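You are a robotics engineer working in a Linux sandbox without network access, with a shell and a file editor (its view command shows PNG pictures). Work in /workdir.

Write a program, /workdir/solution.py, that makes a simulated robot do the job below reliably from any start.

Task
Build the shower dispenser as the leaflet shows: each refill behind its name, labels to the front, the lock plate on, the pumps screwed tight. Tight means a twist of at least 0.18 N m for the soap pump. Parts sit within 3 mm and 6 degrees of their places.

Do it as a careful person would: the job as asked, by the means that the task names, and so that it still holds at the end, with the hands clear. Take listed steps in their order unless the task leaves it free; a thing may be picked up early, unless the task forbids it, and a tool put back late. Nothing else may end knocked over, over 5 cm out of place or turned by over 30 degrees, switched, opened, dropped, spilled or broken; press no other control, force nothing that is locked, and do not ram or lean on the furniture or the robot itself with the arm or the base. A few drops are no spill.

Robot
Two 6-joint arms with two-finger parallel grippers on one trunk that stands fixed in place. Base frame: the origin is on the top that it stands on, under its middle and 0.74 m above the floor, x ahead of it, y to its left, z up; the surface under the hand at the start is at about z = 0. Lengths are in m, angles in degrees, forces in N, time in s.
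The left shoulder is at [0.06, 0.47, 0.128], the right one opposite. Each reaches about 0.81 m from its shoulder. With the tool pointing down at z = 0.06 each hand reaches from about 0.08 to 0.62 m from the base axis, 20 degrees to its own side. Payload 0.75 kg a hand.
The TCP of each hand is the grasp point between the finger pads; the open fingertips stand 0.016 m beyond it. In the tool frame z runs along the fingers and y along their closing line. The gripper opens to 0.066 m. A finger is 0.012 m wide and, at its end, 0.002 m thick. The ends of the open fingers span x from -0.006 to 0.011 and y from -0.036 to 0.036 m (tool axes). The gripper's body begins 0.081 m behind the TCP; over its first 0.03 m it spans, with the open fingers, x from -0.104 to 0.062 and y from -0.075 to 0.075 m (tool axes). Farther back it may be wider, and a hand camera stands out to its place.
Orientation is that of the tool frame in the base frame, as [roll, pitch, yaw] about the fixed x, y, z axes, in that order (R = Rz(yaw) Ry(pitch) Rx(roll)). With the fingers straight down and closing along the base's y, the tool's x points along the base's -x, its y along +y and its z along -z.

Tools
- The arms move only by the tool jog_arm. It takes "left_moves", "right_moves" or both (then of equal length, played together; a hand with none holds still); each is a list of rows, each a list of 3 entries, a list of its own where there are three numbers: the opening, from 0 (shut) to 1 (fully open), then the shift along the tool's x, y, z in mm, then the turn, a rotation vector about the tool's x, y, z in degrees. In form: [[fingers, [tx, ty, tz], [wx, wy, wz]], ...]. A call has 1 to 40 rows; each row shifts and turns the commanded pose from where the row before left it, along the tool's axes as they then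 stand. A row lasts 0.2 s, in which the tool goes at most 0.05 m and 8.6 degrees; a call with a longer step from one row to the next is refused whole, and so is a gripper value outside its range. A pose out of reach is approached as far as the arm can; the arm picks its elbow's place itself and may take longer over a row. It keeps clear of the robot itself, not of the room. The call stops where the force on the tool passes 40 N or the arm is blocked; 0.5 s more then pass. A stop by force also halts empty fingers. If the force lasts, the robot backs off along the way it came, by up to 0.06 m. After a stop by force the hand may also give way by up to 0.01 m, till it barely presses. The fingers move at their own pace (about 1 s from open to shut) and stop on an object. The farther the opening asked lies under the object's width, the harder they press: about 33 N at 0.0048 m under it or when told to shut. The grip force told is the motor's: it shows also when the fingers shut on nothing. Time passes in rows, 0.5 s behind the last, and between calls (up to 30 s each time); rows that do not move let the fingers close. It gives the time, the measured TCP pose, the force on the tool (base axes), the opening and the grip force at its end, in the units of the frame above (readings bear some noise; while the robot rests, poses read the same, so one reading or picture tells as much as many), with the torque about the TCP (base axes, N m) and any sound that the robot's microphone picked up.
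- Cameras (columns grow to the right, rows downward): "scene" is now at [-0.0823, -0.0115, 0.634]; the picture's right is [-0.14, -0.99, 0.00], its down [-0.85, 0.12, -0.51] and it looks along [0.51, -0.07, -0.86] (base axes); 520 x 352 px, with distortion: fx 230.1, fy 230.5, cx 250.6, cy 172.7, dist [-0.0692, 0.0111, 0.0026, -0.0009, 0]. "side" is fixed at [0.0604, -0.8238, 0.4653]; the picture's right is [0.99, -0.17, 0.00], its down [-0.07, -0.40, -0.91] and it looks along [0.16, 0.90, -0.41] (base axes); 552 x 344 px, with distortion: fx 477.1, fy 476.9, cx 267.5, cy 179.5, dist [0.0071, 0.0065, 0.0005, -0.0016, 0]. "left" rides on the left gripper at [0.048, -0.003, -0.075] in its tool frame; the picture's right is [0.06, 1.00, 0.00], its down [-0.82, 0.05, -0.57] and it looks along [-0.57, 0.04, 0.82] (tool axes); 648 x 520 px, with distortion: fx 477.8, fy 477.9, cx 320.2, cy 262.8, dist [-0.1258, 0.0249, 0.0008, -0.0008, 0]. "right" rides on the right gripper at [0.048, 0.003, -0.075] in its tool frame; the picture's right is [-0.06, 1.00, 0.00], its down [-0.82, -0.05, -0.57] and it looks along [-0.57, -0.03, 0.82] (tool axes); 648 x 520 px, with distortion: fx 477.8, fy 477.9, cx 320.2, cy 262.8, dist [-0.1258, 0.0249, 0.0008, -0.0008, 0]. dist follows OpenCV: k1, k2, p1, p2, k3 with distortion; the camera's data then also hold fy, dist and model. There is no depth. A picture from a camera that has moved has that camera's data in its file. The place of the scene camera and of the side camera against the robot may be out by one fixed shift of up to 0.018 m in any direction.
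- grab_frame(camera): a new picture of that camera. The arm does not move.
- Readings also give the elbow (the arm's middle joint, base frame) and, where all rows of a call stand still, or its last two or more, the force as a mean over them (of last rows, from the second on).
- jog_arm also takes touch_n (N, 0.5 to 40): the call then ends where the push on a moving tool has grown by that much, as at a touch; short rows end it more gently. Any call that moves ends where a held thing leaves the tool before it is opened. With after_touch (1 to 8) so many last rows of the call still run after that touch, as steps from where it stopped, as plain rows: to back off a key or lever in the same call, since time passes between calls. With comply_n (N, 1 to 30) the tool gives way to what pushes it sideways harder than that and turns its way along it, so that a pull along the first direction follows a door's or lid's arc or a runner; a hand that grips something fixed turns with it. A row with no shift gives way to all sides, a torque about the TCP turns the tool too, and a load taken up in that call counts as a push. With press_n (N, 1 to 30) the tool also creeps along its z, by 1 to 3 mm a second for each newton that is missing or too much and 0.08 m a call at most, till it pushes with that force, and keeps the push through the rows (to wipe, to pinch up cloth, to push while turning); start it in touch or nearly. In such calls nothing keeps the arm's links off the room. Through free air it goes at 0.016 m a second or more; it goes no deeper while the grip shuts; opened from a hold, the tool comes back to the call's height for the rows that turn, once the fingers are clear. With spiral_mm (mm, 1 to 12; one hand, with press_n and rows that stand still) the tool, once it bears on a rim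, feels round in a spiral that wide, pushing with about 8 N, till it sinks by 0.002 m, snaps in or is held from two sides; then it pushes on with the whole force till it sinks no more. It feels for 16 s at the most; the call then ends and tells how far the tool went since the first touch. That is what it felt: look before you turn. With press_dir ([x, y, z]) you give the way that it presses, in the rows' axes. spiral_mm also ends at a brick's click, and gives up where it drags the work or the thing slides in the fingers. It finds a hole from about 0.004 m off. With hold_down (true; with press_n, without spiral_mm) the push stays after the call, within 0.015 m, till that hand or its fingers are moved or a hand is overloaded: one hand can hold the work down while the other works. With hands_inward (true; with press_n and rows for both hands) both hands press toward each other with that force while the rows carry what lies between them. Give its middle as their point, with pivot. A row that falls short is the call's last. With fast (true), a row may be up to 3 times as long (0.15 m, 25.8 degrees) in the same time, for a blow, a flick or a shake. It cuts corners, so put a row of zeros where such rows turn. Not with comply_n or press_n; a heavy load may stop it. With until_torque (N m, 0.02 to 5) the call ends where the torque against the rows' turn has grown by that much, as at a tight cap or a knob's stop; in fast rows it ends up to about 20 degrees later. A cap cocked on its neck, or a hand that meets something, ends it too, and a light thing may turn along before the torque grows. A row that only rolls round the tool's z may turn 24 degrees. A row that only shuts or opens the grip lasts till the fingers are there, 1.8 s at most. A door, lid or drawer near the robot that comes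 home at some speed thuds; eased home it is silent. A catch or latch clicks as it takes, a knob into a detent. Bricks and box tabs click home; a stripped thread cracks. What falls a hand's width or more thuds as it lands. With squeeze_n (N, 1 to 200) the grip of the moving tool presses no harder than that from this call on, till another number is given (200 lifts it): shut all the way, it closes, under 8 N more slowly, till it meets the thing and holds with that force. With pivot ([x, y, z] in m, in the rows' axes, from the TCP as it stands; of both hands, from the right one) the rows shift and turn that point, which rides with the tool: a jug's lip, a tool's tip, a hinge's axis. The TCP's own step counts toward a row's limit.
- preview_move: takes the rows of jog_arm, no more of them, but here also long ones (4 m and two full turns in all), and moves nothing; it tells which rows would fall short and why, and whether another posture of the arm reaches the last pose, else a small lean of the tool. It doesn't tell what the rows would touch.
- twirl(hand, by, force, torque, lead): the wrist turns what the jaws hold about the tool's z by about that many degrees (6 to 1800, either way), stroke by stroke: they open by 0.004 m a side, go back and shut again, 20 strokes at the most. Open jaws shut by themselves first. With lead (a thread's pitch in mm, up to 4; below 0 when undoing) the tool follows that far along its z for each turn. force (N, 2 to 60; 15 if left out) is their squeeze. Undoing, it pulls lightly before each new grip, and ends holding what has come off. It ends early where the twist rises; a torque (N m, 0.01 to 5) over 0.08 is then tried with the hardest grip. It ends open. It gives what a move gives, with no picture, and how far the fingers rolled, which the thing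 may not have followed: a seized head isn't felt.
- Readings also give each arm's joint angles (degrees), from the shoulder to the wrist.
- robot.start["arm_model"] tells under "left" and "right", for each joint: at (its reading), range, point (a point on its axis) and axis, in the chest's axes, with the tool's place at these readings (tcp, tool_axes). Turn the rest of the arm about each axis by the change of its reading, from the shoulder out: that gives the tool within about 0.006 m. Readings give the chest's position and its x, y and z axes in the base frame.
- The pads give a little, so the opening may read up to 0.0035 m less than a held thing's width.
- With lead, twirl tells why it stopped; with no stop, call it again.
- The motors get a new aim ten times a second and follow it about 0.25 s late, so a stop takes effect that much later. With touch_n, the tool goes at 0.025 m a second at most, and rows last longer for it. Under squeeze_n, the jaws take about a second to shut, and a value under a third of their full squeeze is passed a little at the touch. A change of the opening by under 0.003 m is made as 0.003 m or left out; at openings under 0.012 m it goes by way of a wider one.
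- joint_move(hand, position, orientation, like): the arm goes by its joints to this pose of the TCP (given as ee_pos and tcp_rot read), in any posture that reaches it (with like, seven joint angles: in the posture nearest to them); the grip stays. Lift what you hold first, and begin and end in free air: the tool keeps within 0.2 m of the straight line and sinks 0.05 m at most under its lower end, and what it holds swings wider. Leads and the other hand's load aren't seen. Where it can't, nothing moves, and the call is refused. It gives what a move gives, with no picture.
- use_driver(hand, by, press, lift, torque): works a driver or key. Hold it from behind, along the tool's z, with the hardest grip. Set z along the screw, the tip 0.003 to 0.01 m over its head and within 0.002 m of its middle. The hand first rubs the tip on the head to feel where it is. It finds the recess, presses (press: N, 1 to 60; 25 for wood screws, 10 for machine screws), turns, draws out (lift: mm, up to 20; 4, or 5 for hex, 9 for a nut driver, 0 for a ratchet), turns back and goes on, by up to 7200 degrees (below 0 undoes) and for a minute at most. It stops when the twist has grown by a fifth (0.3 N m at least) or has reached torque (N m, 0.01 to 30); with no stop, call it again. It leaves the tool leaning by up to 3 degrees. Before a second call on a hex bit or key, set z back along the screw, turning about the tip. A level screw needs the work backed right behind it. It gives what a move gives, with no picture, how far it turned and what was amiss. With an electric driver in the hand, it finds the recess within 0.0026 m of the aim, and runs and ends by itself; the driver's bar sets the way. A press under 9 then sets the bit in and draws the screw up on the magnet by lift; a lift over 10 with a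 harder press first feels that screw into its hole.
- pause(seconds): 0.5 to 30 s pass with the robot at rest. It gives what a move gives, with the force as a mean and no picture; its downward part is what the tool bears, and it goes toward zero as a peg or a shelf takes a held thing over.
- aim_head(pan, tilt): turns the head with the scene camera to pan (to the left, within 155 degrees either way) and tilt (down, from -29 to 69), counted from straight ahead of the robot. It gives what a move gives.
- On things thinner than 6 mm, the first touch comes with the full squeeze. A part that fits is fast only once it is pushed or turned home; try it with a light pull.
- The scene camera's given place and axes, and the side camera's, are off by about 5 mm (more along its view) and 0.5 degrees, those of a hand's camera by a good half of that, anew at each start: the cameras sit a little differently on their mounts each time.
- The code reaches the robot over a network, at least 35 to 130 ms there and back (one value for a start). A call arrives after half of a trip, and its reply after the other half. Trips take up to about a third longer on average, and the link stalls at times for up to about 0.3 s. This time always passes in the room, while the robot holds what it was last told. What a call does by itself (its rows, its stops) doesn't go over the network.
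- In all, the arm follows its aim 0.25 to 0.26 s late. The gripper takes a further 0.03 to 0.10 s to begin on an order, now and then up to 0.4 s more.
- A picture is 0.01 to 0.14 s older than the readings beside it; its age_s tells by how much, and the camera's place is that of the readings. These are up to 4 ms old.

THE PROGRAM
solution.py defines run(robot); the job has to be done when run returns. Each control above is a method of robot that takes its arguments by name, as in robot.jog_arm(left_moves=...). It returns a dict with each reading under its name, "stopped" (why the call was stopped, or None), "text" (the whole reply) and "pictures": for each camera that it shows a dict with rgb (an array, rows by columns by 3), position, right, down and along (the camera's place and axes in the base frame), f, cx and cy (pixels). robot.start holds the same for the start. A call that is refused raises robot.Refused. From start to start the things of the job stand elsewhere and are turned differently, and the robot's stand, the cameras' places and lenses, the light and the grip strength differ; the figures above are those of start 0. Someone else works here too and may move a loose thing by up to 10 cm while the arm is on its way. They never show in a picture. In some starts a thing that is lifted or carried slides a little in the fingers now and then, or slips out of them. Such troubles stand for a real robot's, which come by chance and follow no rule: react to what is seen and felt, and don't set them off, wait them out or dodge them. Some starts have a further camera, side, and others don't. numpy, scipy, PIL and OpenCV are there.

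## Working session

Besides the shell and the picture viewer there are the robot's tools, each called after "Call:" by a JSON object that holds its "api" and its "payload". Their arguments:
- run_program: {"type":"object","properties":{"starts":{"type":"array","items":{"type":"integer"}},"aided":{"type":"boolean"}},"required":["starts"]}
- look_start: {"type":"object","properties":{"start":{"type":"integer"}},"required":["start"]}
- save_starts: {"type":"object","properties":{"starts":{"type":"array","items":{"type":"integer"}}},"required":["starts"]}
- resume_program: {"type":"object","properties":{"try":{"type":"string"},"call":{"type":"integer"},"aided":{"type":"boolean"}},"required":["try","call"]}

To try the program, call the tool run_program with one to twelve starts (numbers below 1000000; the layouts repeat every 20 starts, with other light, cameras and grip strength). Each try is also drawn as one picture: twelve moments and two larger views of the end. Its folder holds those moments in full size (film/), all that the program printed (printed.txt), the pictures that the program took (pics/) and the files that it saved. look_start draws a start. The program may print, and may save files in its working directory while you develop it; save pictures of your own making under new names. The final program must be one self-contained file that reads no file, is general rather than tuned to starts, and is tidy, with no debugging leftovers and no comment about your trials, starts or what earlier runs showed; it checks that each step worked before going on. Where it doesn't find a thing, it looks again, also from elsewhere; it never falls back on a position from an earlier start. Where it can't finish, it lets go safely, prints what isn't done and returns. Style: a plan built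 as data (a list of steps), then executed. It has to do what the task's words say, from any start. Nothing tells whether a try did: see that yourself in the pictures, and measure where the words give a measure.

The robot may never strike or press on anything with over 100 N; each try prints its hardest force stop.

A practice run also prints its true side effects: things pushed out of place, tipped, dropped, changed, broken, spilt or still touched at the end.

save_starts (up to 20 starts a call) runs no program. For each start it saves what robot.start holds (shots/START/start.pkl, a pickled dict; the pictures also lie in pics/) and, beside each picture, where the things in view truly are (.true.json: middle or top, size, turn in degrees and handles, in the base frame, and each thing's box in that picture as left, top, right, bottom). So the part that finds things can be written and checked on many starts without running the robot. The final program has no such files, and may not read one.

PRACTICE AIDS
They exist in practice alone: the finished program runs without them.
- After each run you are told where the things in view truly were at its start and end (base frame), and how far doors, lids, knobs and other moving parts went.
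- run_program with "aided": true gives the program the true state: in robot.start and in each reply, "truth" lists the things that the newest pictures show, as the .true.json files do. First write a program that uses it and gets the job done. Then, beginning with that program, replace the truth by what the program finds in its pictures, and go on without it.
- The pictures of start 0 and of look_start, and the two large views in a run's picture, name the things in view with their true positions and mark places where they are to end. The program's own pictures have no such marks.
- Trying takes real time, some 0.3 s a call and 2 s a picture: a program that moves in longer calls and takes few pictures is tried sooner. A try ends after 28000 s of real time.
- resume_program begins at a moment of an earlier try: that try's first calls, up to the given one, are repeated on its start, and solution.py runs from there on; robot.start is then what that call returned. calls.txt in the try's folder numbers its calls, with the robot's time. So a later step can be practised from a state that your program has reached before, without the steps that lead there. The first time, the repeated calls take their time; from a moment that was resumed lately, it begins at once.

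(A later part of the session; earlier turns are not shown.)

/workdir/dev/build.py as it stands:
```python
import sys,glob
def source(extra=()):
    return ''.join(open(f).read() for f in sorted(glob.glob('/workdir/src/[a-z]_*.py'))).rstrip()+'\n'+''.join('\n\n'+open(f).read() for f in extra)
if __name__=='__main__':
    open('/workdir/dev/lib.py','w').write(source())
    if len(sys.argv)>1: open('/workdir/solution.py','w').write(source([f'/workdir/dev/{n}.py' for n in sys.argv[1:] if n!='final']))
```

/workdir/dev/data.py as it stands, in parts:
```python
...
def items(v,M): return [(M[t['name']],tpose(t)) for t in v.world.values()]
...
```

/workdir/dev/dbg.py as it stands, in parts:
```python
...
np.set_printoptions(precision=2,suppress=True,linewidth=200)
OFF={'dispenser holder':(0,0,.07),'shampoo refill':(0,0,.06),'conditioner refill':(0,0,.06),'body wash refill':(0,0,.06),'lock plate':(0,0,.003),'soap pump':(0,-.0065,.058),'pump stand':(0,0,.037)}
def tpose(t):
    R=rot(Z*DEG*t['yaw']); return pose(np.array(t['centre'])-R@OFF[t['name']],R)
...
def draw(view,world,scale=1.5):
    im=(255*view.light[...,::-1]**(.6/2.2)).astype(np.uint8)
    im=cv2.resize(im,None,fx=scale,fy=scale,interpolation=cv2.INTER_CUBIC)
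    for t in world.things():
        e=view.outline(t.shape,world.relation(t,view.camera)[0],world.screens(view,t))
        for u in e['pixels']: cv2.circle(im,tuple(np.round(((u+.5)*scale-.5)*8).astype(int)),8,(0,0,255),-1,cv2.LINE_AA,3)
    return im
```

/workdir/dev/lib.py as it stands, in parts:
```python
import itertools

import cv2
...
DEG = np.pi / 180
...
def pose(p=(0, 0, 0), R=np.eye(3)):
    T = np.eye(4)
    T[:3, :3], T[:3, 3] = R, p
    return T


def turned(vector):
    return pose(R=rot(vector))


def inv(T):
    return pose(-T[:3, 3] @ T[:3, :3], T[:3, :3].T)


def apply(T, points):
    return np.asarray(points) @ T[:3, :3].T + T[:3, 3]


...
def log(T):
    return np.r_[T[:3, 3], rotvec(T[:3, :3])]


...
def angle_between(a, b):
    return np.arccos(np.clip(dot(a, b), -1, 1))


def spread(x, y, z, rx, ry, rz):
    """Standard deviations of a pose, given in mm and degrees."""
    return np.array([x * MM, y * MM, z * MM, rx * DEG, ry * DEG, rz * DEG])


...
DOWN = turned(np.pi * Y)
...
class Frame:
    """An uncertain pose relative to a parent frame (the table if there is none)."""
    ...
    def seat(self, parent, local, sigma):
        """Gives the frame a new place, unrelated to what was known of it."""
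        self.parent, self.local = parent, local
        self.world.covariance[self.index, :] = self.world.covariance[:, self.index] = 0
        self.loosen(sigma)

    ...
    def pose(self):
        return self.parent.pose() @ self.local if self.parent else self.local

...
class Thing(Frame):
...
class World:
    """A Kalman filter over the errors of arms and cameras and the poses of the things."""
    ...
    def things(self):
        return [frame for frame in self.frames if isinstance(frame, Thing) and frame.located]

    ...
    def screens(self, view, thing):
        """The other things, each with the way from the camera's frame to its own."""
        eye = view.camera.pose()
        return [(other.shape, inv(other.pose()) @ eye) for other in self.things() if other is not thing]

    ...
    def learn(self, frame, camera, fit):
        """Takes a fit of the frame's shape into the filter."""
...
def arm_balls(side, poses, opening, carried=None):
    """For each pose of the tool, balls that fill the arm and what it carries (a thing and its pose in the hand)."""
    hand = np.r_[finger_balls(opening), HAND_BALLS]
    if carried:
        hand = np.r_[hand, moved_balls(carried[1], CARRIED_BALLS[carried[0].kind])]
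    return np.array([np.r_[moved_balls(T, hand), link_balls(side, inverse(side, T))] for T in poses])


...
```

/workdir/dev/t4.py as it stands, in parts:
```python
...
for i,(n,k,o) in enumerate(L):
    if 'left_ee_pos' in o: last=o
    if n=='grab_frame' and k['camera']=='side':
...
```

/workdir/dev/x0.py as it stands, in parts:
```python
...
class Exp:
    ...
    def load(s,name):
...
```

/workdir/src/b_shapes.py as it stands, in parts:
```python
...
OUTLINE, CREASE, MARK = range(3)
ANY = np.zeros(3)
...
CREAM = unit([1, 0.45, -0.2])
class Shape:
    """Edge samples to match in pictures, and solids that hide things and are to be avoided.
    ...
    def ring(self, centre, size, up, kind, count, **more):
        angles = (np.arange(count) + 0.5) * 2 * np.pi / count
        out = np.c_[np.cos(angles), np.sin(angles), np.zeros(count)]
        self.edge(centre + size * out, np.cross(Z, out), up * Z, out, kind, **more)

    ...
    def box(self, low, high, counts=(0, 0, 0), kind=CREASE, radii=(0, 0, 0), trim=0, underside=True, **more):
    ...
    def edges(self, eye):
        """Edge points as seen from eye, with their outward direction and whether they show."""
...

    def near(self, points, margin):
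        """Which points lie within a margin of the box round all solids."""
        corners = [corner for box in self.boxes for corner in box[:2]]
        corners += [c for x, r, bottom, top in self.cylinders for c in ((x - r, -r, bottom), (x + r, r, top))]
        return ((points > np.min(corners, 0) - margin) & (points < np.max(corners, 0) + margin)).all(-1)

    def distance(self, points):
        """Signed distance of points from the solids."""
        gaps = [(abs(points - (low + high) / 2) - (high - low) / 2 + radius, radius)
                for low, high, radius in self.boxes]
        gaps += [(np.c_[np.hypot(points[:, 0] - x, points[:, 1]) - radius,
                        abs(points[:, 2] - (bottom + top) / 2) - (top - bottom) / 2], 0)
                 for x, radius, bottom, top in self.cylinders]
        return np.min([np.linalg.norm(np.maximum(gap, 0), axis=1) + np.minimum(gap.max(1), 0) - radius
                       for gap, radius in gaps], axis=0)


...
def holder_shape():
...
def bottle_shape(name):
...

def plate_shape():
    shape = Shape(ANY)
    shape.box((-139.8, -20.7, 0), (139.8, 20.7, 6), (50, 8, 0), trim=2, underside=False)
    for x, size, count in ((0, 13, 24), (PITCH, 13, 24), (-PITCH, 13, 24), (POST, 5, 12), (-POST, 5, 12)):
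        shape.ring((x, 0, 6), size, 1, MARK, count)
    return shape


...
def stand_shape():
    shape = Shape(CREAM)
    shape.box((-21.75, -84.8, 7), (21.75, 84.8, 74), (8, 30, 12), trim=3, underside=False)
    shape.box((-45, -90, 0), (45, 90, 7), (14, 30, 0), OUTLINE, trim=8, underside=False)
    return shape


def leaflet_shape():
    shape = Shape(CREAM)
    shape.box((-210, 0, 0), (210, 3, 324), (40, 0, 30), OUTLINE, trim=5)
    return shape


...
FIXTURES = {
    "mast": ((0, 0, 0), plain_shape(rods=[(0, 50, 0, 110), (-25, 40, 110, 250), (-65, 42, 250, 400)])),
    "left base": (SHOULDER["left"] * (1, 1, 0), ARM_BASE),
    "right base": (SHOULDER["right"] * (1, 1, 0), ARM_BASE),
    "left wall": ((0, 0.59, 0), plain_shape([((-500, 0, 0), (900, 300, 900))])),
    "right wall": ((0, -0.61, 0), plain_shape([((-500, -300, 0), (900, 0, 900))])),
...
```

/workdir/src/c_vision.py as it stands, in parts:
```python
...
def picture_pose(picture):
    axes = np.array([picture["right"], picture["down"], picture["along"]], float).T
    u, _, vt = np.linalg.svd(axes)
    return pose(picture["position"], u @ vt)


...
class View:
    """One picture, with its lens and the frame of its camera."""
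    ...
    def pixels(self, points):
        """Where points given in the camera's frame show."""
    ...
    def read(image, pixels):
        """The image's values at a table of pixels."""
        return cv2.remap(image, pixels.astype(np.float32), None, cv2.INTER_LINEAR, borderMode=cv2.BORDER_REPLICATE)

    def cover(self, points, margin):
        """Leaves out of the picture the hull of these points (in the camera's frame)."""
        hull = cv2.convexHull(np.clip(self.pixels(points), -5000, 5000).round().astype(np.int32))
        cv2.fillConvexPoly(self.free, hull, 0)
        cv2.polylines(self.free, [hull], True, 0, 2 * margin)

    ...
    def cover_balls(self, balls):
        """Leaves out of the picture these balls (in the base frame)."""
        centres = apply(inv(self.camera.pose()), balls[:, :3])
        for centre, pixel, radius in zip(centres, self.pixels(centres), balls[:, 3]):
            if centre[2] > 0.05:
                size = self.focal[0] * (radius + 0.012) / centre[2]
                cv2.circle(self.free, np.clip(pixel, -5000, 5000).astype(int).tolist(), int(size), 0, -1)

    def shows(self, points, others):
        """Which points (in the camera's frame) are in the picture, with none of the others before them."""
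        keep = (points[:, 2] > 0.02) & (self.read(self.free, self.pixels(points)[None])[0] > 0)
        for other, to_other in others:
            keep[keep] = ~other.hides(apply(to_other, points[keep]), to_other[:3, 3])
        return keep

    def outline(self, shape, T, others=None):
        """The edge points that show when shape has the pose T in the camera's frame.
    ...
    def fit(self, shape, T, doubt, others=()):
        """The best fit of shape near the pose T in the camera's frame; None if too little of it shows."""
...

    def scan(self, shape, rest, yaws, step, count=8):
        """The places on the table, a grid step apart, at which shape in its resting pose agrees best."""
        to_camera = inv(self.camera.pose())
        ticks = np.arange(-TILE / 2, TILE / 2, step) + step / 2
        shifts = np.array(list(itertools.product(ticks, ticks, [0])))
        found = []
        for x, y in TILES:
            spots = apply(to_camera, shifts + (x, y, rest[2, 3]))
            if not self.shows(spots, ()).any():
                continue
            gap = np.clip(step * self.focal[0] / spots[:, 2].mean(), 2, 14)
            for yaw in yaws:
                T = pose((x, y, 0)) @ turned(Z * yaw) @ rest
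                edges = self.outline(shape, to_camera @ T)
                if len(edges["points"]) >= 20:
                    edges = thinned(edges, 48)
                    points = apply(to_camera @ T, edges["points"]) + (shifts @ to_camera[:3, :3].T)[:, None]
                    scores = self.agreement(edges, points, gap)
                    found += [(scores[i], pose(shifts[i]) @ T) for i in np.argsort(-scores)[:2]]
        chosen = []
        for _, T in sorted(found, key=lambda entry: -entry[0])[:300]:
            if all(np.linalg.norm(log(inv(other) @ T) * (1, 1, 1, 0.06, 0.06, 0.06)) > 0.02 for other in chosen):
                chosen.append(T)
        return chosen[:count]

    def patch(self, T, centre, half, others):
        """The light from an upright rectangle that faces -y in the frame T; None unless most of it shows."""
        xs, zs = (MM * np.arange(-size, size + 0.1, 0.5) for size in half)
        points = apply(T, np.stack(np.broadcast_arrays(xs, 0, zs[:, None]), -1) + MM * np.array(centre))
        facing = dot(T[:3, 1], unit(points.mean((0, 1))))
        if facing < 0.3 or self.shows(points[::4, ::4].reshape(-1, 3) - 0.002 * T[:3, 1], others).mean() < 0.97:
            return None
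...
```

```bash
cd /workdir && python - <<'E'
p='src/c_vision.py'; s=open(p).read()
s=s.replace('''    def shows(self, points, others):''','''    def without(self, things):
        """The same picture with these things left out."""
        view = copy.copy(self)
        view.free = self.free.copy()
        for thing in things:
            for bounds in thing.shape.bounds():
                corners = apply(inv(self.camera.pose()) @ thing.pose(), list(itertools.product(*bounds.T)))
                if (corners[:, 2] > 0.02).all():
                    view.cover(corners, 1)
        return view

    def shows(self, points, others):''')
s=s.replace('''    def scan(self, shape, rest, yaws, step, count=8):
        """The places on the table, a grid step apart, at which shape in its resting pose agrees best."""''','''    def scan(self, shape, rest, yaws, step):
        """Poses of shape at rest on the table, a grid step apart, from the one that agrees best downward."""''')
s=s.replace('''        for _, T in sorted(found, key=lambda entry: -entry[0])[:300]:
            if all(np.linalg.norm(log(inv(other) @ T) * (1, 1, 1, 0.06, 0.06, 0.06)) > 0.02 for other in chosen):
                chosen.append(T)
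        return chosen[:count]
''','''        for _, T in sorted(found, key=lambda entry: -entry[0])[:300]:
            if all(np.linalg.norm(log(inv(other) @ T) * (1, 1, 1, 0.05, 0.05, 0.05)) > 0.025 for other in chosen):
                chosen.append(T)
                yield T

    def hue(self, edges):
        """The shares of red and green in the light from just inside the edges."""
        inside = (edges["pixels"] - 3 * edges["normal"])[edges["weight"] == 1]
        light = np.median(self.read(self.light, inside[None])[0], axis=0)
        return light[:2] / light.sum()
''')
open(p,'w').write(s)
p='src/a_base.py'; s=open(p).read()
s=s.replace('import itertools\n','import copy\nimport itertools\n'); open(p,'w').write(s)
p='src/b_shapes.py'; s=open(p).read()
old=s[s.index('    def near(self'):s.index('    def distance(self')]
s=s.replace(old,'''    def bounds(self):
        """The lowest and the highest corner of each solid."""
        return np.array([box[:2] for box in self.boxes]
                        + [((x - r, -r, bottom), (x + r, r, top)) for x, r, bottom, top in self.cylinders])

    def near(self, points, margin):
        """Which points lie within a margin of the box round all solids."""
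        bounds = self.bounds()
        return ((points > bounds.min((0, 1)) - margin) & (points < bounds.max((0, 1)) + margin)).all(-1)

''')
s=s.replace('''def plate_shape():
    shape = Shape(ANY)''','''def plate_shape(tint=ANY):
    shape = Shape(tint)''').replace("shape.ring((x, 0, 6), size, 1, MARK, count)","shape.ring((x, 0, 6), size, 1, MARK, count, tint=-tint)")
open(p,'w').write(s)
E
python dev/build.py
cat > dev/t5.py <<'E'
import sys,glob; sys.path.insert(0,'/workdir/dev')
from lib import *
exec(open('/workdir/dev/dbg.py').read())
R={'leaflet':(leaflet_shape(),turned(-X*36*DEG),np.arange(-130,-49,4),.012),'dispenser holder':(holder_shape(),np.eye(4),np.arange(0,360,6),.01),'pump stand':(stand_shape(),np.eye(4),np.arange(0,180,9),.01)}
for n in ('shampoo','body wash','conditioner'): R[n+' refill']=(bottle_shape(n),np.eye(4),np.arange(0,90,18),.008)
R['lock plate']=(plate_shape(CREAM if len(sys.argv)>3 else ANY),pose(Z*.016),np.arange(0,180,5),.008)
for d in sorted(glob.glob('/workdir/runs/01[67]_start*'))[int(sys.argv[1]):int(sys.argv[2])]:
    L=pickle.load(open(d+'/log.pkl','rb'))
    o=[o for n,k,o in L if n=='grab_frame' and k['camera']=='scene'][2]; pic=o['pictures']['scene']
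    w=World(); cam=Frame(w,None,picture_pose(pic),spread(11,11,12,.5,.5,.5)); v=View(pic,cam); out=[]
    for n,(p,sh) in FIXTURES.items():
        t=Thing(w,n,'fixed',sh); t.local=pose(p); t.located=True
    for side,k in (('left',1),('right',-1)): v.cover_balls(arm_balls(side,[pose((.33,.39*k,.28))@turned(Z*-k*15*DEG)@DOWN],.066)[0])
    for n,(sh,rest,yaws,step) in R.items():
        th=Thing(w,n,n,sh)
        def free(T): return all(o.shape.distance(apply(inv(o.pose())@T,sh.table[::4,:3])).min()>-.012 for o in w.things() if n!='leaflet')
        C=list(itertools.islice(filter(free,v.without([t for t in w.things() if 'wall' not in t.name]).scan(sh,rest,yaws*DEG,step)),8))
        F=[v.fit(sh,inv(cam.pose())@T,np.diag(spread(6,6,6,1.5,1.5,5)**2),w.screens(v,th)) for T in C]
        for f in F:
            if f: f['merit']=f['score']*np.sqrt(f['count']/len(v.outline(sh,f['pose'])['points']))
        tr=[t for _,_,o in L for t in o.get('truth',[]) if t['name']==n][0]
        def err(f): return np.linalg.norm((apply(cam.pose()@f['pose'],OFF.get(n,(0,0,.162)))-tr['centre'])[:2])
        g=[(f['merit'],i) for i,f in enumerate(F) if f and err(f)<.04]; b=[f['merit'] for f in F if f and err(f)>=.04]
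        out.append('%s %.2f@%d/%.2f'%(n[:4],*max(g,default=(0,9)),max(b,default=0)))
        if g:
            i=max(g)[1]; th.seat(None,C[i],spread(50,50,.2,.1,.1,30) if n!='leaflet' else spread(50,50,50,30,30,30)); th.located=True; w.learn(th,cam,F[i])
            if 'refill' in n: out[-1]+=str(v.hue(v.outline(sh,F[i]['pose'],w.screens(v,th))))
            if 'leaf' in n: out[-1]+=' %.0f'%(angle_between(th.pose()[:3,2],Z)/DEG)
    print(d[-3:],' | '.join(out),flush=True); cv2.imwrite('/workdir/tmp/d%s.png'%d[-3:],draw(v,w,1.5))
E
(python dev/t5.py 0 10 c > tmp/o1 2>&1 & python dev/t5.py 10 20 c > tmp/o2 2>&1; wait; cat tmp/o1 tmp/o2)
```

```text
120 leaf 0.74@2/0.32 30 | disp 0.89@0/0.25 | pump 0.51@3/0.38 | sham 0.89@0/0.88[0.79 0.19] | body 0.85@0/0.34[0.19 0.56] | cond 0.90@2/0.37[0.4  0.34] | lock 0.83@0/0.44
Traceback (most recent call last):
  File "/workdir/dev/t5.py", line 29, in <module>
    print(d[-3:],' | '.join(out),flush=True); cv2.imwrite('/workdir/tmp/d%s.png'%d[-3:],draw(v,w,1.5))
                                                                                        ~~~~^^^^^^^^^
  File "<string>", line 26, in draw
  File "/workdir/dev/lib.py", line 480, in outline
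    keep &= self.shows(apply(T, edges["probe"]), others)
            ~~~~~~~~~~^^^^^^^^^^^^^^^^^^^^^^^^^^^^^^^^^^
  File "/workdir/dev/lib.py", line 466, in shows
    keep = (points[:, 2] > 0.02) & (self.read(self.free, self.pixels(points)[None])[0] > 0)
                                    ~~~~~~~~~^^^^^^^^^^^^^^^^^^^^^^^^^^^^^^^^^^^^^^
  File "/workdir/dev/lib.py", line 431, in read
    return cv2.remap(image, pixels.astype(np.float32), None, cv2.INTER_LINEAR, borderMode=cv2.BORDER_REPLICATE)
           ~~~~~~~~~^^^^^^^^^^^^^^^^^^^^^^^^^^^^^^^^^^^^^^^^^^^^^^^^^^^^^^^^^^^^^^^^^^^^^^^^^^^^^^^^^^^^^^^^^^^
cv2.error: OpenCV(4.12.0) /io/opencv/modules/imgproc/src/imgwarp.cpp:1703: error: (-215:Assertion failed) !_map1.empty() in function 'remap'

130 leaf 0.67@0/0.36 31 | disp 0.87@0/0.29 | pump 0.71@0/0.34 | sham 0.67@1/0.89[0.73 0.25] | body 0.82@6/0.32[0.19 0.56] | cond 0.88@0/0.36[0.4  0.35] | lock 0.82@0/0.44
Traceback (most recent call last):
  File "/workdir/dev/t5.py", line 29, in <module>
    print(d[-3:],' | '.join(out),flush=True); cv2.imwrite('/workdir/tmp/d%s.png'%d[-3:],draw(v,w,1.5))
                                                                                        ~~~~^^^^^^^^^
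  File "<string>", line 26, in draw
  File "/workdir/dev/lib.py", line 480, in outline
    keep &= self.shows(apply(T, edges["probe"]), others)
            ~~~~~~~~~~^^^^^^^^^^^^^^^^^^^^^^^^^^^^^^^^^^
  File "/workdir/dev/lib.py", line 466, in shows
    keep = (points[:, 2] > 0.02) & (self.read(self.free, self.pixels(points)[None])[0] > 0)
                                    ~~~~~~~~~^^^^^^^^^^^^^^^^^^^^^^^^^^^^^^^^^^^^^^
  File "/workdir/dev/lib.py", line 431, in read
    return cv2.remap(image, pixels.astype(np.float32), None, cv2.INTER_LINEAR, borderMode=cv2.BORDER_REPLICATE)
           ~~~~~~~~~^^^^^^^^^^^^^^^^^^^^^^^^^^^^^^^^^^^^^^^^^^^^^^^^^^^^^^^^^^^^^^^^^^^^^^^^^^^^^^^^^^^^^^^^^^^
cv2.error: OpenCV(4.12.0) /io/opencv/modules/imgproc/src/imgwarp.cpp:1703: error: (-215:Assertion failed) !_map1.empty() in function 'remap'
```

```bash
cd /workdir && python - <<'E'
p='src/c_vision.py'; s=open(p).read()
s=s.replace('''        keep = (points[:, 2] > 0.02) & (self.read(self.free, self.pixels(points)[None])[0] > 0)
''','''        column, row = np.clip(self.pixels(points).round(), 0, np.subtract(self.free.shape[::-1], 1)).astype(int).T
        keep = (points[:, 2] > 0.02) & (self.free[row, column] > 0)
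''')
open(p,'w').write(s)
E
sed -i 's/(210, 3, 324)/(210, 3, 303)/' src/b_shapes.py; sed -i 's/-X\*36\*DEG/-X*30*DEG/' dev/t5.py; python dev/build.py
(python dev/t5.py 0 10 c > tmp/o1 2>&1 & python dev/t5.py 10 20 c > tmp/o2 2>&1; wait; cat tmp/o1 tmp/o2); python - <<'E'
import cv2,numpy as np
ims=[cv2.imread(f'/workdir/tmp/d{n}.png')[:400,100:700] for n in (120,124,128,137)]
cv2.imwrite('/workdir/tmp/a.png',cv2.resize(np.vstack([np.hstack(ims[:2]),np.hstack(ims[2:])]),None,fx=1.3,fy=1.3))
E
```

```text
120 leaf 0.79@2/0.34 30 | disp 0.89@6/0.24 | pump 0.50@3/0.38 | sham 0.89@0/0.88[0.79 0.19] | body 0.85@0/0.33[0.19 0.56] | cond 0.90@2/0.37[0.41 0.34] | lock 0.83@0/0.22
121 leaf 0.69@4/0.44 30 | disp 0.92@0/0.57 | pump 0.47@4/0.52 | sham 0.88@0/0.33[0.77 0.2 ] | body 0.89@2/0.34[0.18 0.58] | cond 0.85@0/0.43[0.4  0.34] | lock 0.80@0/0.47
122 leaf 0.78@1/0.54 30 | disp 0.82@3/0.47 | pump 0.35@1/0.49 | sham 0.85@2/0.89[0.77 0.21] | body 0.87@0/0.39[0.17 0.57] | cond 0.89@0/0.41[0.39 0.35] | lock 0.87@0/0.48
123 leaf 0.82@1/0.27 30 | disp 0.85@0/0.33 | pump 0.35@6/0.48 | sham 0.77@2/0.89[0.74 0.23] | body 0.89@0/0.33[0.18 0.56] | cond 0.90@0/0.41[0.38 0.34] | lock 0.82@0/0.45
124 leaf 0.56@1/0.51 31 | disp 0.85@4/0.37 | pump 0.42@5/0.46 | sham 0.86@7/0.80[0.77 0.21] | body 0.75@1/0.46[0.17 0.58] | cond 0.87@1/0.42[0.41 0.34] | lock 0.83@0/0.47
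125 leaf 0.82@1/0.55 30 | disp 0.89@0/0.58 | pump 0.63@3/0.45 | sham 0.88@0/0.79[0.8  0.18] | body 0.81@0/0.38[0.24 0.53] | cond 0.84@0/0.33[0.45 0.33] | lock 0.83@0/0.41
126 leaf 0.76@0/0.57 29 | disp 0.83@0/0.53 | pump 0.52@2/0.56 | sham 0.78@0/0.86[0.79 0.2 ] | body 0.76@1/0.38[0.18 0.58] | cond 0.89@0/0.41[0.4  0.36] | lock 0.80@0/0.47
127 leaf 0.72@2/0.44 30 | disp 0.89@0/0.26 | pump 0.53@0/0.48 | sham 0.93@0/0.85[0.77 0.21] | body 0.76@1/0.44[0.16 0.59] | cond 0.90@0/0.37[0.39 0.35] | lock 0.78@0/0.45
128 leaf 0.74@0/0.64 30 | disp 0.82@0/0.43 | pump 0.48@6/0.42 | sham 0.82@0/0.86[0.76 0.21] | body 0.87@0/0.32[0.17 0.56] | cond 0.86@0/0.37[0.39 0.35] | lock 0.78@5/0.42
129 leaf 0.75@1/0.65 30 | disp 0.89@3/0.53 | pump 0.47@3/0.45 | sham 0.84@2/0.84[0.77 0.21] | body 0.82@0/0.39[0.18 0.56] | cond 0.86@1/0.41[0.38 0.35] | lock 0.86@0/0.46
130 leaf 0.76@1/0.37 31 | disp 0.87@0/0.29 | pump 0.76@2/0.35 | sham 0.67@1/0.89[0.73 0.25] | body 0.83@4/0.32[0.19 0.56] | cond 0.88@0/0.36[0.4  0.35] | lock 0.82@0/0.44
131 leaf 0.74@0/0.63 30 | disp 0.83@0/0.50 | pump 0.69@0/0.47 | sham 0.81@0/0.89[0.78 0.2 ] | body 0.88@0/0.33[0.18 0.57] | cond 0.89@0/0.34[0.4  0.34] | lock 0.82@0/0.47
132 leaf 0.71@1/0.44 30 | disp 0.84@4/0.51 | pump 0.37@1/0.49 | sham 0.79@0/0.87[0.79 0.19] | body 0.82@0/0.48[0.18 0.58] | cond 0.88@0/0.39[0.4  0.35] | lock 0.82@0/0.47
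133 leaf 0.70@1/0.24 30 | disp 0.91@0/0.56 | pump 0.42@4/0.50 | sham 0.68@6/0.91[0.77 0.21] | body 0.86@1/0.35[0.18 0.58] | cond 0.91@1/0.35[0.38 0.35] | lock 0.78@0/0.42
134 leaf 0.72@3/0.41 29 | disp 0.81@0/0.52 | pump 0.71@1/0.40 | sham 0.77@1/0.91[0.74 0.24] | body 0.86@2/0.32[0.17 0.58] | cond 0.91@0/0.34[0.38 0.35] | lock 0.80@0/0.45
135 leaf 0.83@1/0.58 30 | disp 0.88@0/0.50 | pump 0.78@3/0.48 | sham 0.85@0/0.84[0.79 0.19] | body 0.87@0/0.36[0.19 0.56] | cond 0.88@0/0.39[0.42 0.33] | lock 0.83@0/0.44
136 leaf 0.79@4/0.46 30 | disp 0.90@0/0.56 | pump 0.37@6/0.41 | sham 0.68@0/0.87[0.79 0.2 ] | body 0.88@0/0.42[0.17 0.59] | cond 0.88@0/0.37[0.39 0.35] | lock 0.85@0/0.48
137 leaf 0.98@0/0.59 29 | disp 0.90@3/0.46 | pump 0.43@2/0.35 | sham 0.85@5/0.86[0.78 0.19] | body 0.91@0/0.48[0.16 0.59] | cond 0.87@0/0.40[0.39 0.35] | lock 0.80@0/0.45
138 leaf 0.80@5/0.56 30 | disp 0.79@2/0.51 | pump 0.37@0/0.40 | sham 0.79@0/0.84[0.79 0.2 ] | body 0.78@0/0.42[0.19 0.56] | cond 0.85@0/0.36[0.4  0.35] | lock 0.79@0/0.44
139 leaf 0.78@0/0.52 30 | disp 0.89@0/0.50 | pump 0.31@3/0.51 | sham 0.91@1/0.87[0.78 0.2 ] | body 0.85@0/0.26[0.19 0.56] | cond 0.76@0/0.43[0.4  0.35] | lock 0.84@0/0.47
```

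View /workdir/tmp/a.png

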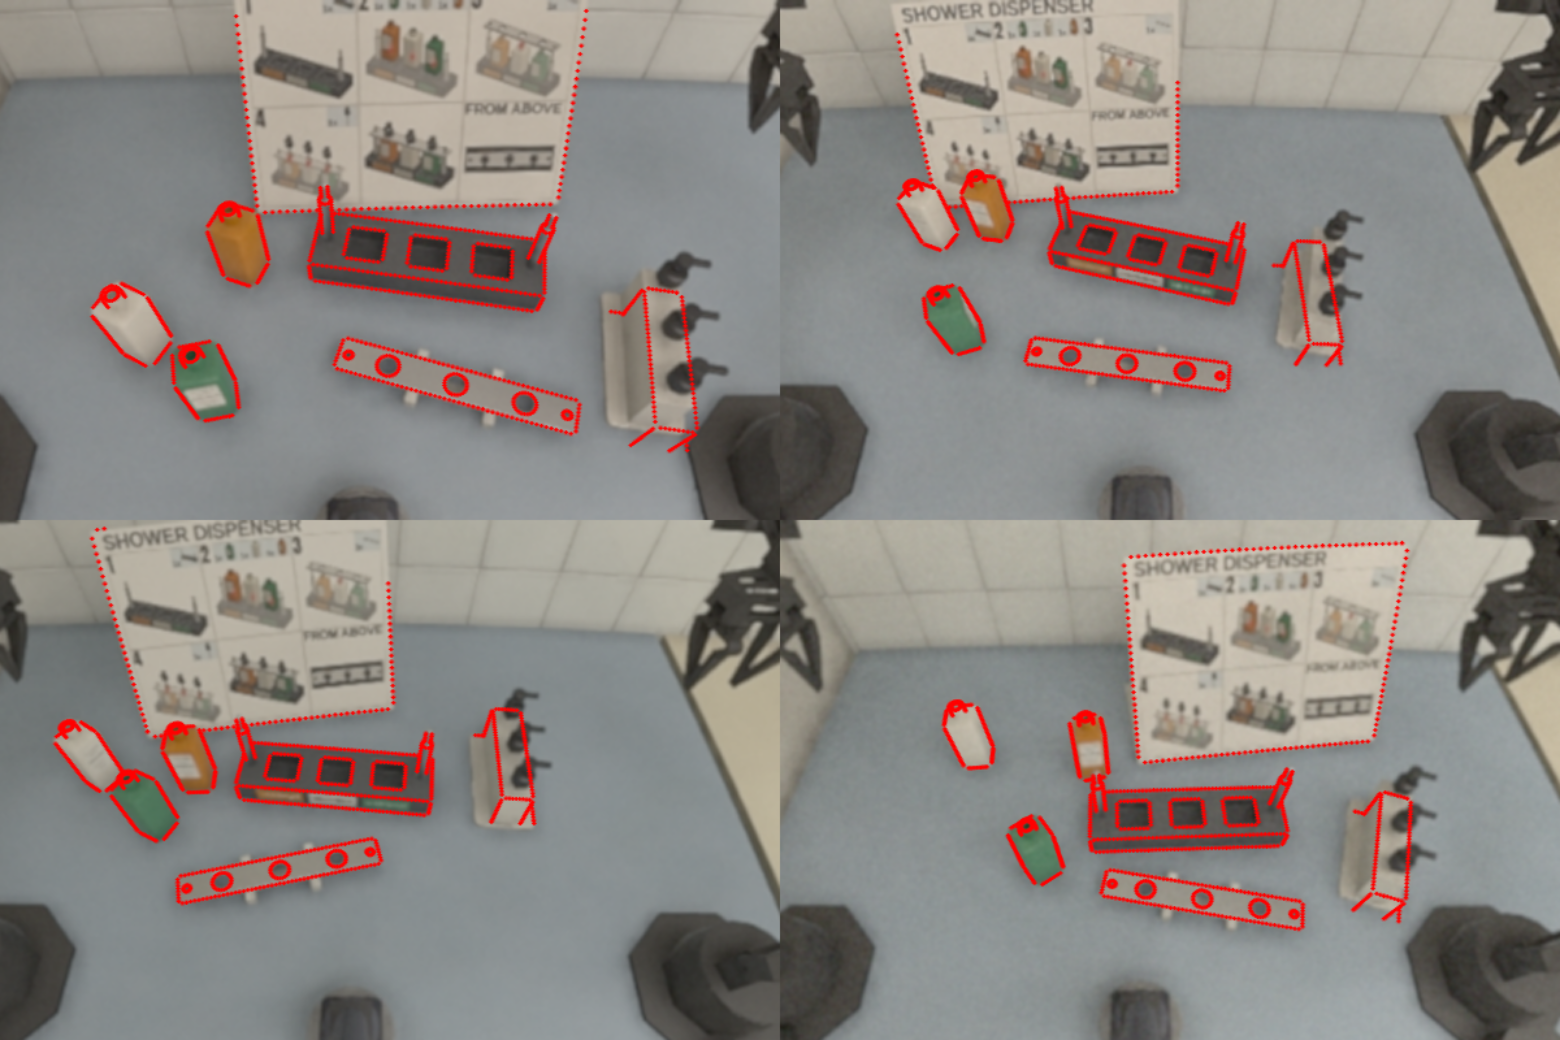

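```bash
cd /workdir && sed -i 's/(14, 30, 0), OUTLINE, trim=8, underside=False)/(14, 30, 0), OUTLINE, trim=8)/' src/b_shapes.py && python dev/build.py && cat > dev/t6.py <<'E'
import sys,glob; sys.path.insert(0,'/workdir/dev')
from lib import *
exec(open('/workdir/dev/dbg.py').read())
ims=[]
for d in ('005_start2','005_start9'):
    L=pickle.load(open('/workdir/runs/'+d+'/log.pkl','rb'))
    tr=[t for _,_,o in L for t in o.get('truth',[]) if t['name']=='pump stand'][-1]
    C=[]
    for n,k,o in L:
        if n=='grab_frame' and k['camera']=='right':
            pic=o['pictures']['right']; w=World(); cam=Frame(w,None,picture_pose(pic),spread(8,8,8,3,3,3)); v=View(pic,cam); v.cover_fingers=None
            th=Thing(w,'s','s',stand_shape()); th.seat(None,tpose(tr),spread(1,1,1,.1,.1,1)); th.located=True
            f=w.fit(v,th)
            if f and f['count']>170: w.learn(th,cam,f); C.append((f['score'],f['count'],draw(v,w,1)))
    C.sort(key=lambda c:-c[0]); print([(round(c[0],2),c[1]) for c in C]); ims+=[c[2] for c in C[:3]]
cv2.imwrite('/workdir/tmp/a.png',np.vstack([np.hstack(ims[:3]),np.hstack(ims[3:6])]))
E
python dev/t6.py
```

```text
[(np.float64(0.53), 177), (np.float64(0.51), 176)]
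[(np.float64(0.64), 186)]Traceback (most recent call last):
  File "/workdir/dev/t6.py", line 16, in <module>
    cv2.imwrite('/workdir/tmp/a.png',np.vstack([np.hstack(ims[:3]),np.hstack(ims[3:6])]))
                                                                   ~~~~~~~~~^^^^^^^^^^
    return _nx.concatenate(arrs, 1, dtype=dtype, casting=casting)
           ~~~~~~~~~~~~~~~^^^^^^^^^^^^^^^^^^^^^^^^^^^^^^^^^^^^^^^
ValueError: need at least one array to concatenate
```

View /workdir/tmp/a.png

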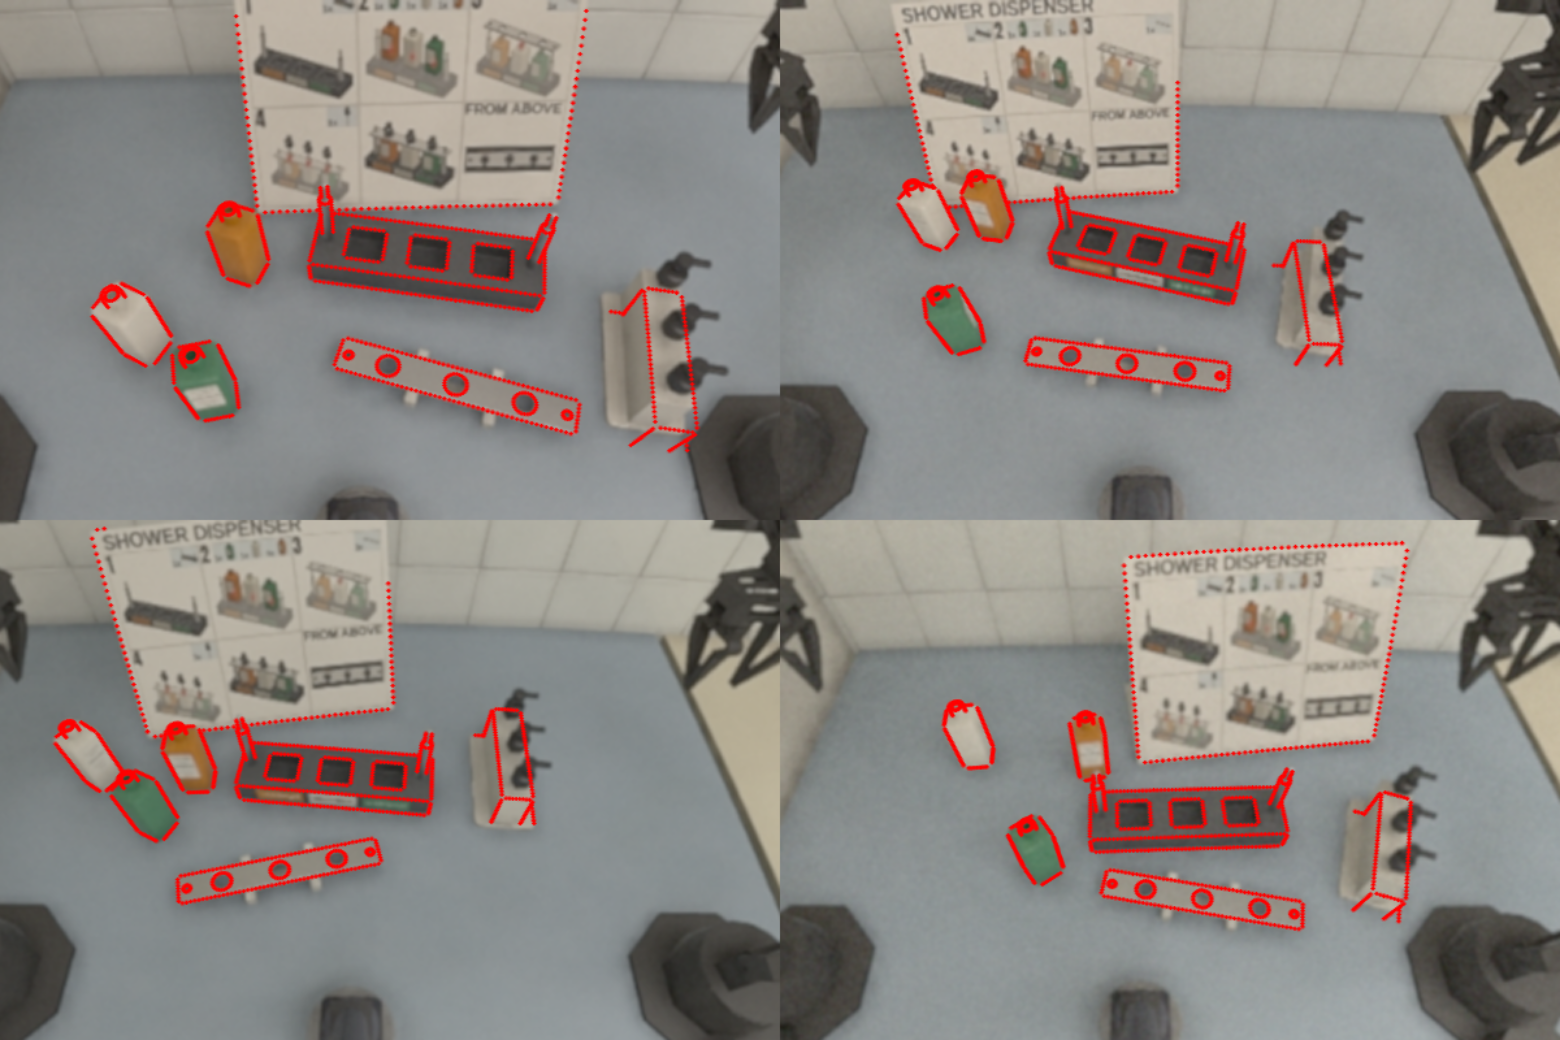

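```bash
cd /workdir && sed -i "s/^cv2.imwrite.*/cv2.imwrite('\/workdir\/tmp\/a.png',np.hstack(ims[:3]))/" dev/t6.py && python dev/t6.py
```

```text
[(np.float64(0.53), 177), (np.float64(0.51), 176)]
[(np.float64(0.64), 186)]
```

View /workdir/tmp/a.png

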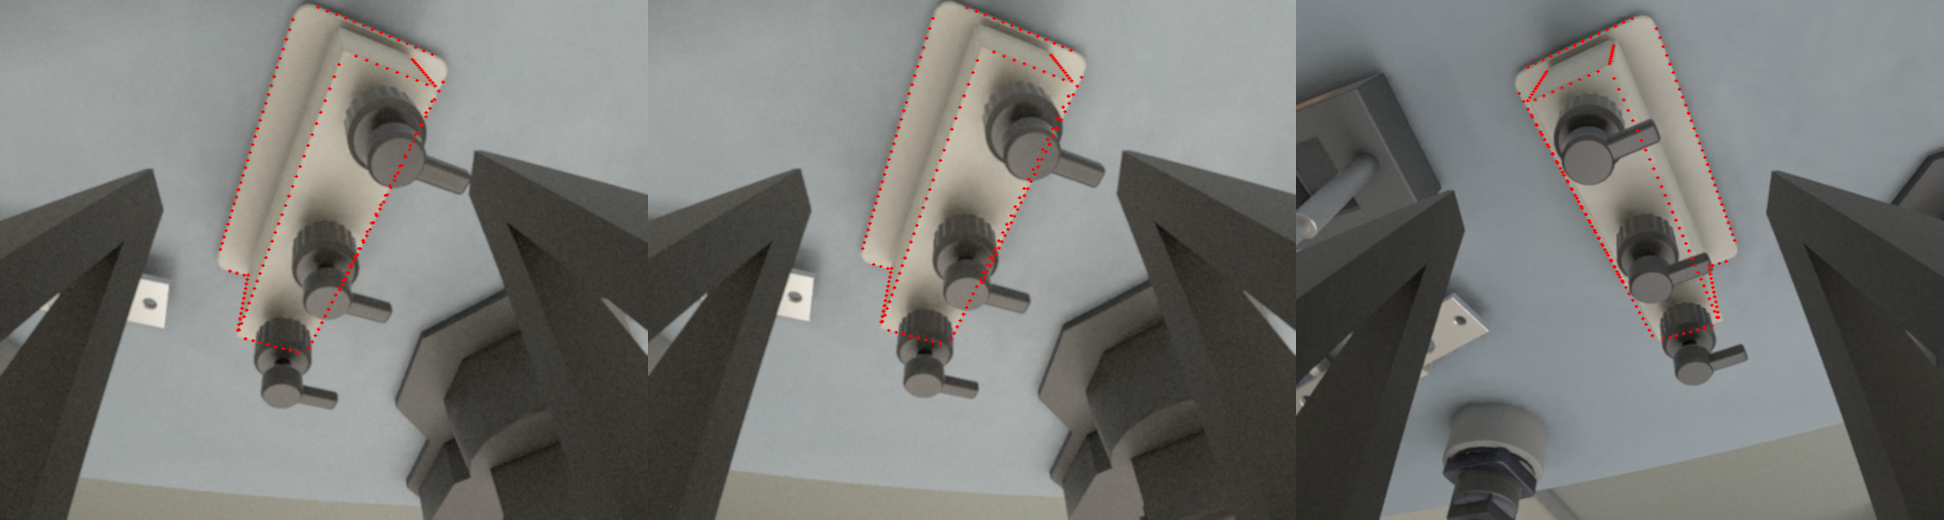

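```bash
cd /workdir && sed -i 's/(8, 30, 12), trim=3, underside=False)/(8, 24, 8), trim=3, underside=False, weight=0.5)/; s/(14, 30, 0), OUTLINE, trim=8)/(18, 40, 0), OUTLINE, trim=8)/' src/b_shapes.py && python dev/build.py && cp dev/t5.py dev/t5b.py && sed -i "s/^for n in ('shampoo'.*//; s/^R\['lock plate'\].*//" dev/t5b.py && (python dev/t5b.py 0 10 c > tmp/o1 2>&1 & python dev/t5b.py 10 20 c > tmp/o2 2>&1; wait; cat tmp/o1 tmp/o2 | cut -d'|' -f3 | tr '\n' ' ')
```

```text
 pump 0.78@0/0.52  pump 0.80@0/0.57  pump 0.78@0/0.53  pump 0.80@0/0.41  pump 0.68@2/0.56  pump 0.83@0/0.56  pump 0.81@1/0.52  pump 0.84@3/0.31  pump 0.78@0/0.51  pump 0.81@0/0.57  pump 0.84@4/0.57  pump 0.80@6/0.52  pump 0.77@0/0.39  pump 0.82@0/0.69  pump 0.79@5/0.41  pump 0.85@0/0.46  pump 0.82@0/0.54  pump 0.74@0/0.56  pump 0.80@0/0.56  pump 0.82@0/0.44 
```

```bash
cd /workdir && cat > dev/f6.py <<'E'
import sys,glob; sys.path.insert(0,'/workdir/dev')
from lib import *
exec(open('/workdir/dev/dbg.py').read())
for d in sorted(glob.glob('/workdir/runs/*/log.pkl')):
    if int(d.split('/')[3][:3])<5 or d.split('/')[3][:3] in ('013','010','011','014','015'): continue
    L=pickle.load(open(d,'rb')); last={}
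    for i,(n,k,o) in enumerate(L):
        if 'left_ee_pos' in o: st=o
        for t in o.get('truth',[]):
            if t['name']=='soap pump' or (t['name']!='dispenser holder' and d.split('/')[3][:3] in('009','012')): continue
            if t['name'] in last and np.linalg.norm(np.subtract(t['centre'],last[t['name']][1]['centre']))>.01:
                j,u,s0=last[t['name']]; print(d.split('/')[3],t['name'],j,i,u['centre'],u['yaw'],'->',t['centre'],t['yaw'],'| t',s0['time_s'],st['time_s'])
            last[t['name']]=(i,t,st)
E
python dev/f6.py
```

```text
005_start2 dispenser holder 26 27 [0.298, -0.04, 0.07] -69.0 -> [0.331, -0.065, 0.07] -70.0 | t 30.7 30.7
005_start2 dispenser holder 27 28 [0.331, -0.065, 0.07] -70.0 -> [0.355, -0.083, 0.07] -71.0 | t 30.7 32.0
008_start5 shampoo refill 36 37 [0.216, 0.25, 0.06] 0.0 -> [0.215, 0.249, 0.087] 0.0 | t 60.2 62.0
008_start5 shampoo refill 38 39 [0.215, 0.249, 0.087] 0.0 -> [0.215, 0.25, 0.228] 0.0 | t 62.0 64.4
008_start5 shampoo refill 39 40 [0.215, 0.25, 0.228] 0.0 -> [0.202, -0.042, 0.228] 72.0 | t 64.4 67.8
008_start5 shampoo refill 40 41 [0.202, -0.042, 0.228] 72.0 -> [0.214, -0.07, 0.11] 72.0 | t 67.8 69.7
008_start5 shampoo refill 47 48 [0.216, -0.073, 0.086] 72.0 -> [0.215, -0.072, 0.074] 72.0 | t 75.7 77.2
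008_start5 conditioner refill 70 71 [0.215, 0.331, 0.06] -75.0 -> [0.214, 0.332, 0.09] -75.0 | t 104.2 106.0
008_start5 conditioner refill 72 73 [0.214, 0.332, 0.09] -75.0 -> [0.21, 0.336, 0.231] -74.0 | t 106.0 108.4
008_start5 conditioner refill 73 74 [0.21, 0.336, 0.231] -74.0 -> [0.236, 0.007, 0.224] 71.0 | t 108.4 113.5
008_start5 conditioner refill 74 75 [0.236, 0.007, 0.224] 71.0 -> [0.245, -0.007, 0.106] 72.0 | t 113.5 115.3
008_start5 conditioner refill 76 77 [0.245, -0.007, 0.106] 72.0 -> [0.241, 0.003, 0.11] 71.0 | t 115.3 116.7
008_start5 conditioner refill 86 87 [0.241, 0.001, 0.097] 71.0 -> [0.241, 0.003, 0.074] 72.0 | t 130.3 131.9
008_start5 body wash refill 101 102 [0.014, 0.17, 0.06] -100.0 -> [0.014, 0.171, 0.088] -100.0 | t 153.2 154.9
008_start5 body wash refill 103 104 [0.014, 0.171, 0.088] -100.0 -> [0.014, 0.171, 0.111] -100.0 | t 154.9 156.5
008_start5 body wash refill 104 105 [0.014, 0.171, 0.111] -100.0 -> [0.265, 0.079, 0.107] 71.0 | t 156.5 162.4
008_start5 body wash refill 112 113 [0.264, 0.077, 0.097] 71.0 -> [0.266, 0.078, 0.087] 71.0 | t 169.1 170.6
008_start5 lock plate 137 138 [0.101, 0.017, 0.019] -93.0 -> [0.102, 0.019, 0.048] -93.0 | t 197.4 199.2
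008_start5 lock plate 139 140 [0.102, 0.019, 0.048] -93.0 -> [0.102, 0.024, 0.149] -93.0 | t 199.2 201.5
008_start5 lock plate 140 141 [0.102, 0.024, 0.149] -93.0 -> [0.239, 0.005, 0.155] -109.0 | t 201.5 204.2
008_start5 lock plate 145 146 [0.241, 0.003, 0.152] -109.0 -> [0.241, 0.003, 0.142] -108.0 | t 206.6 208.2
008_start5 lock plate 150 151 [0.241, 0.002, 0.14] -108.0 -> [0.241, 0.003, 0.124] -108.0 | t 214.5 216.6
```

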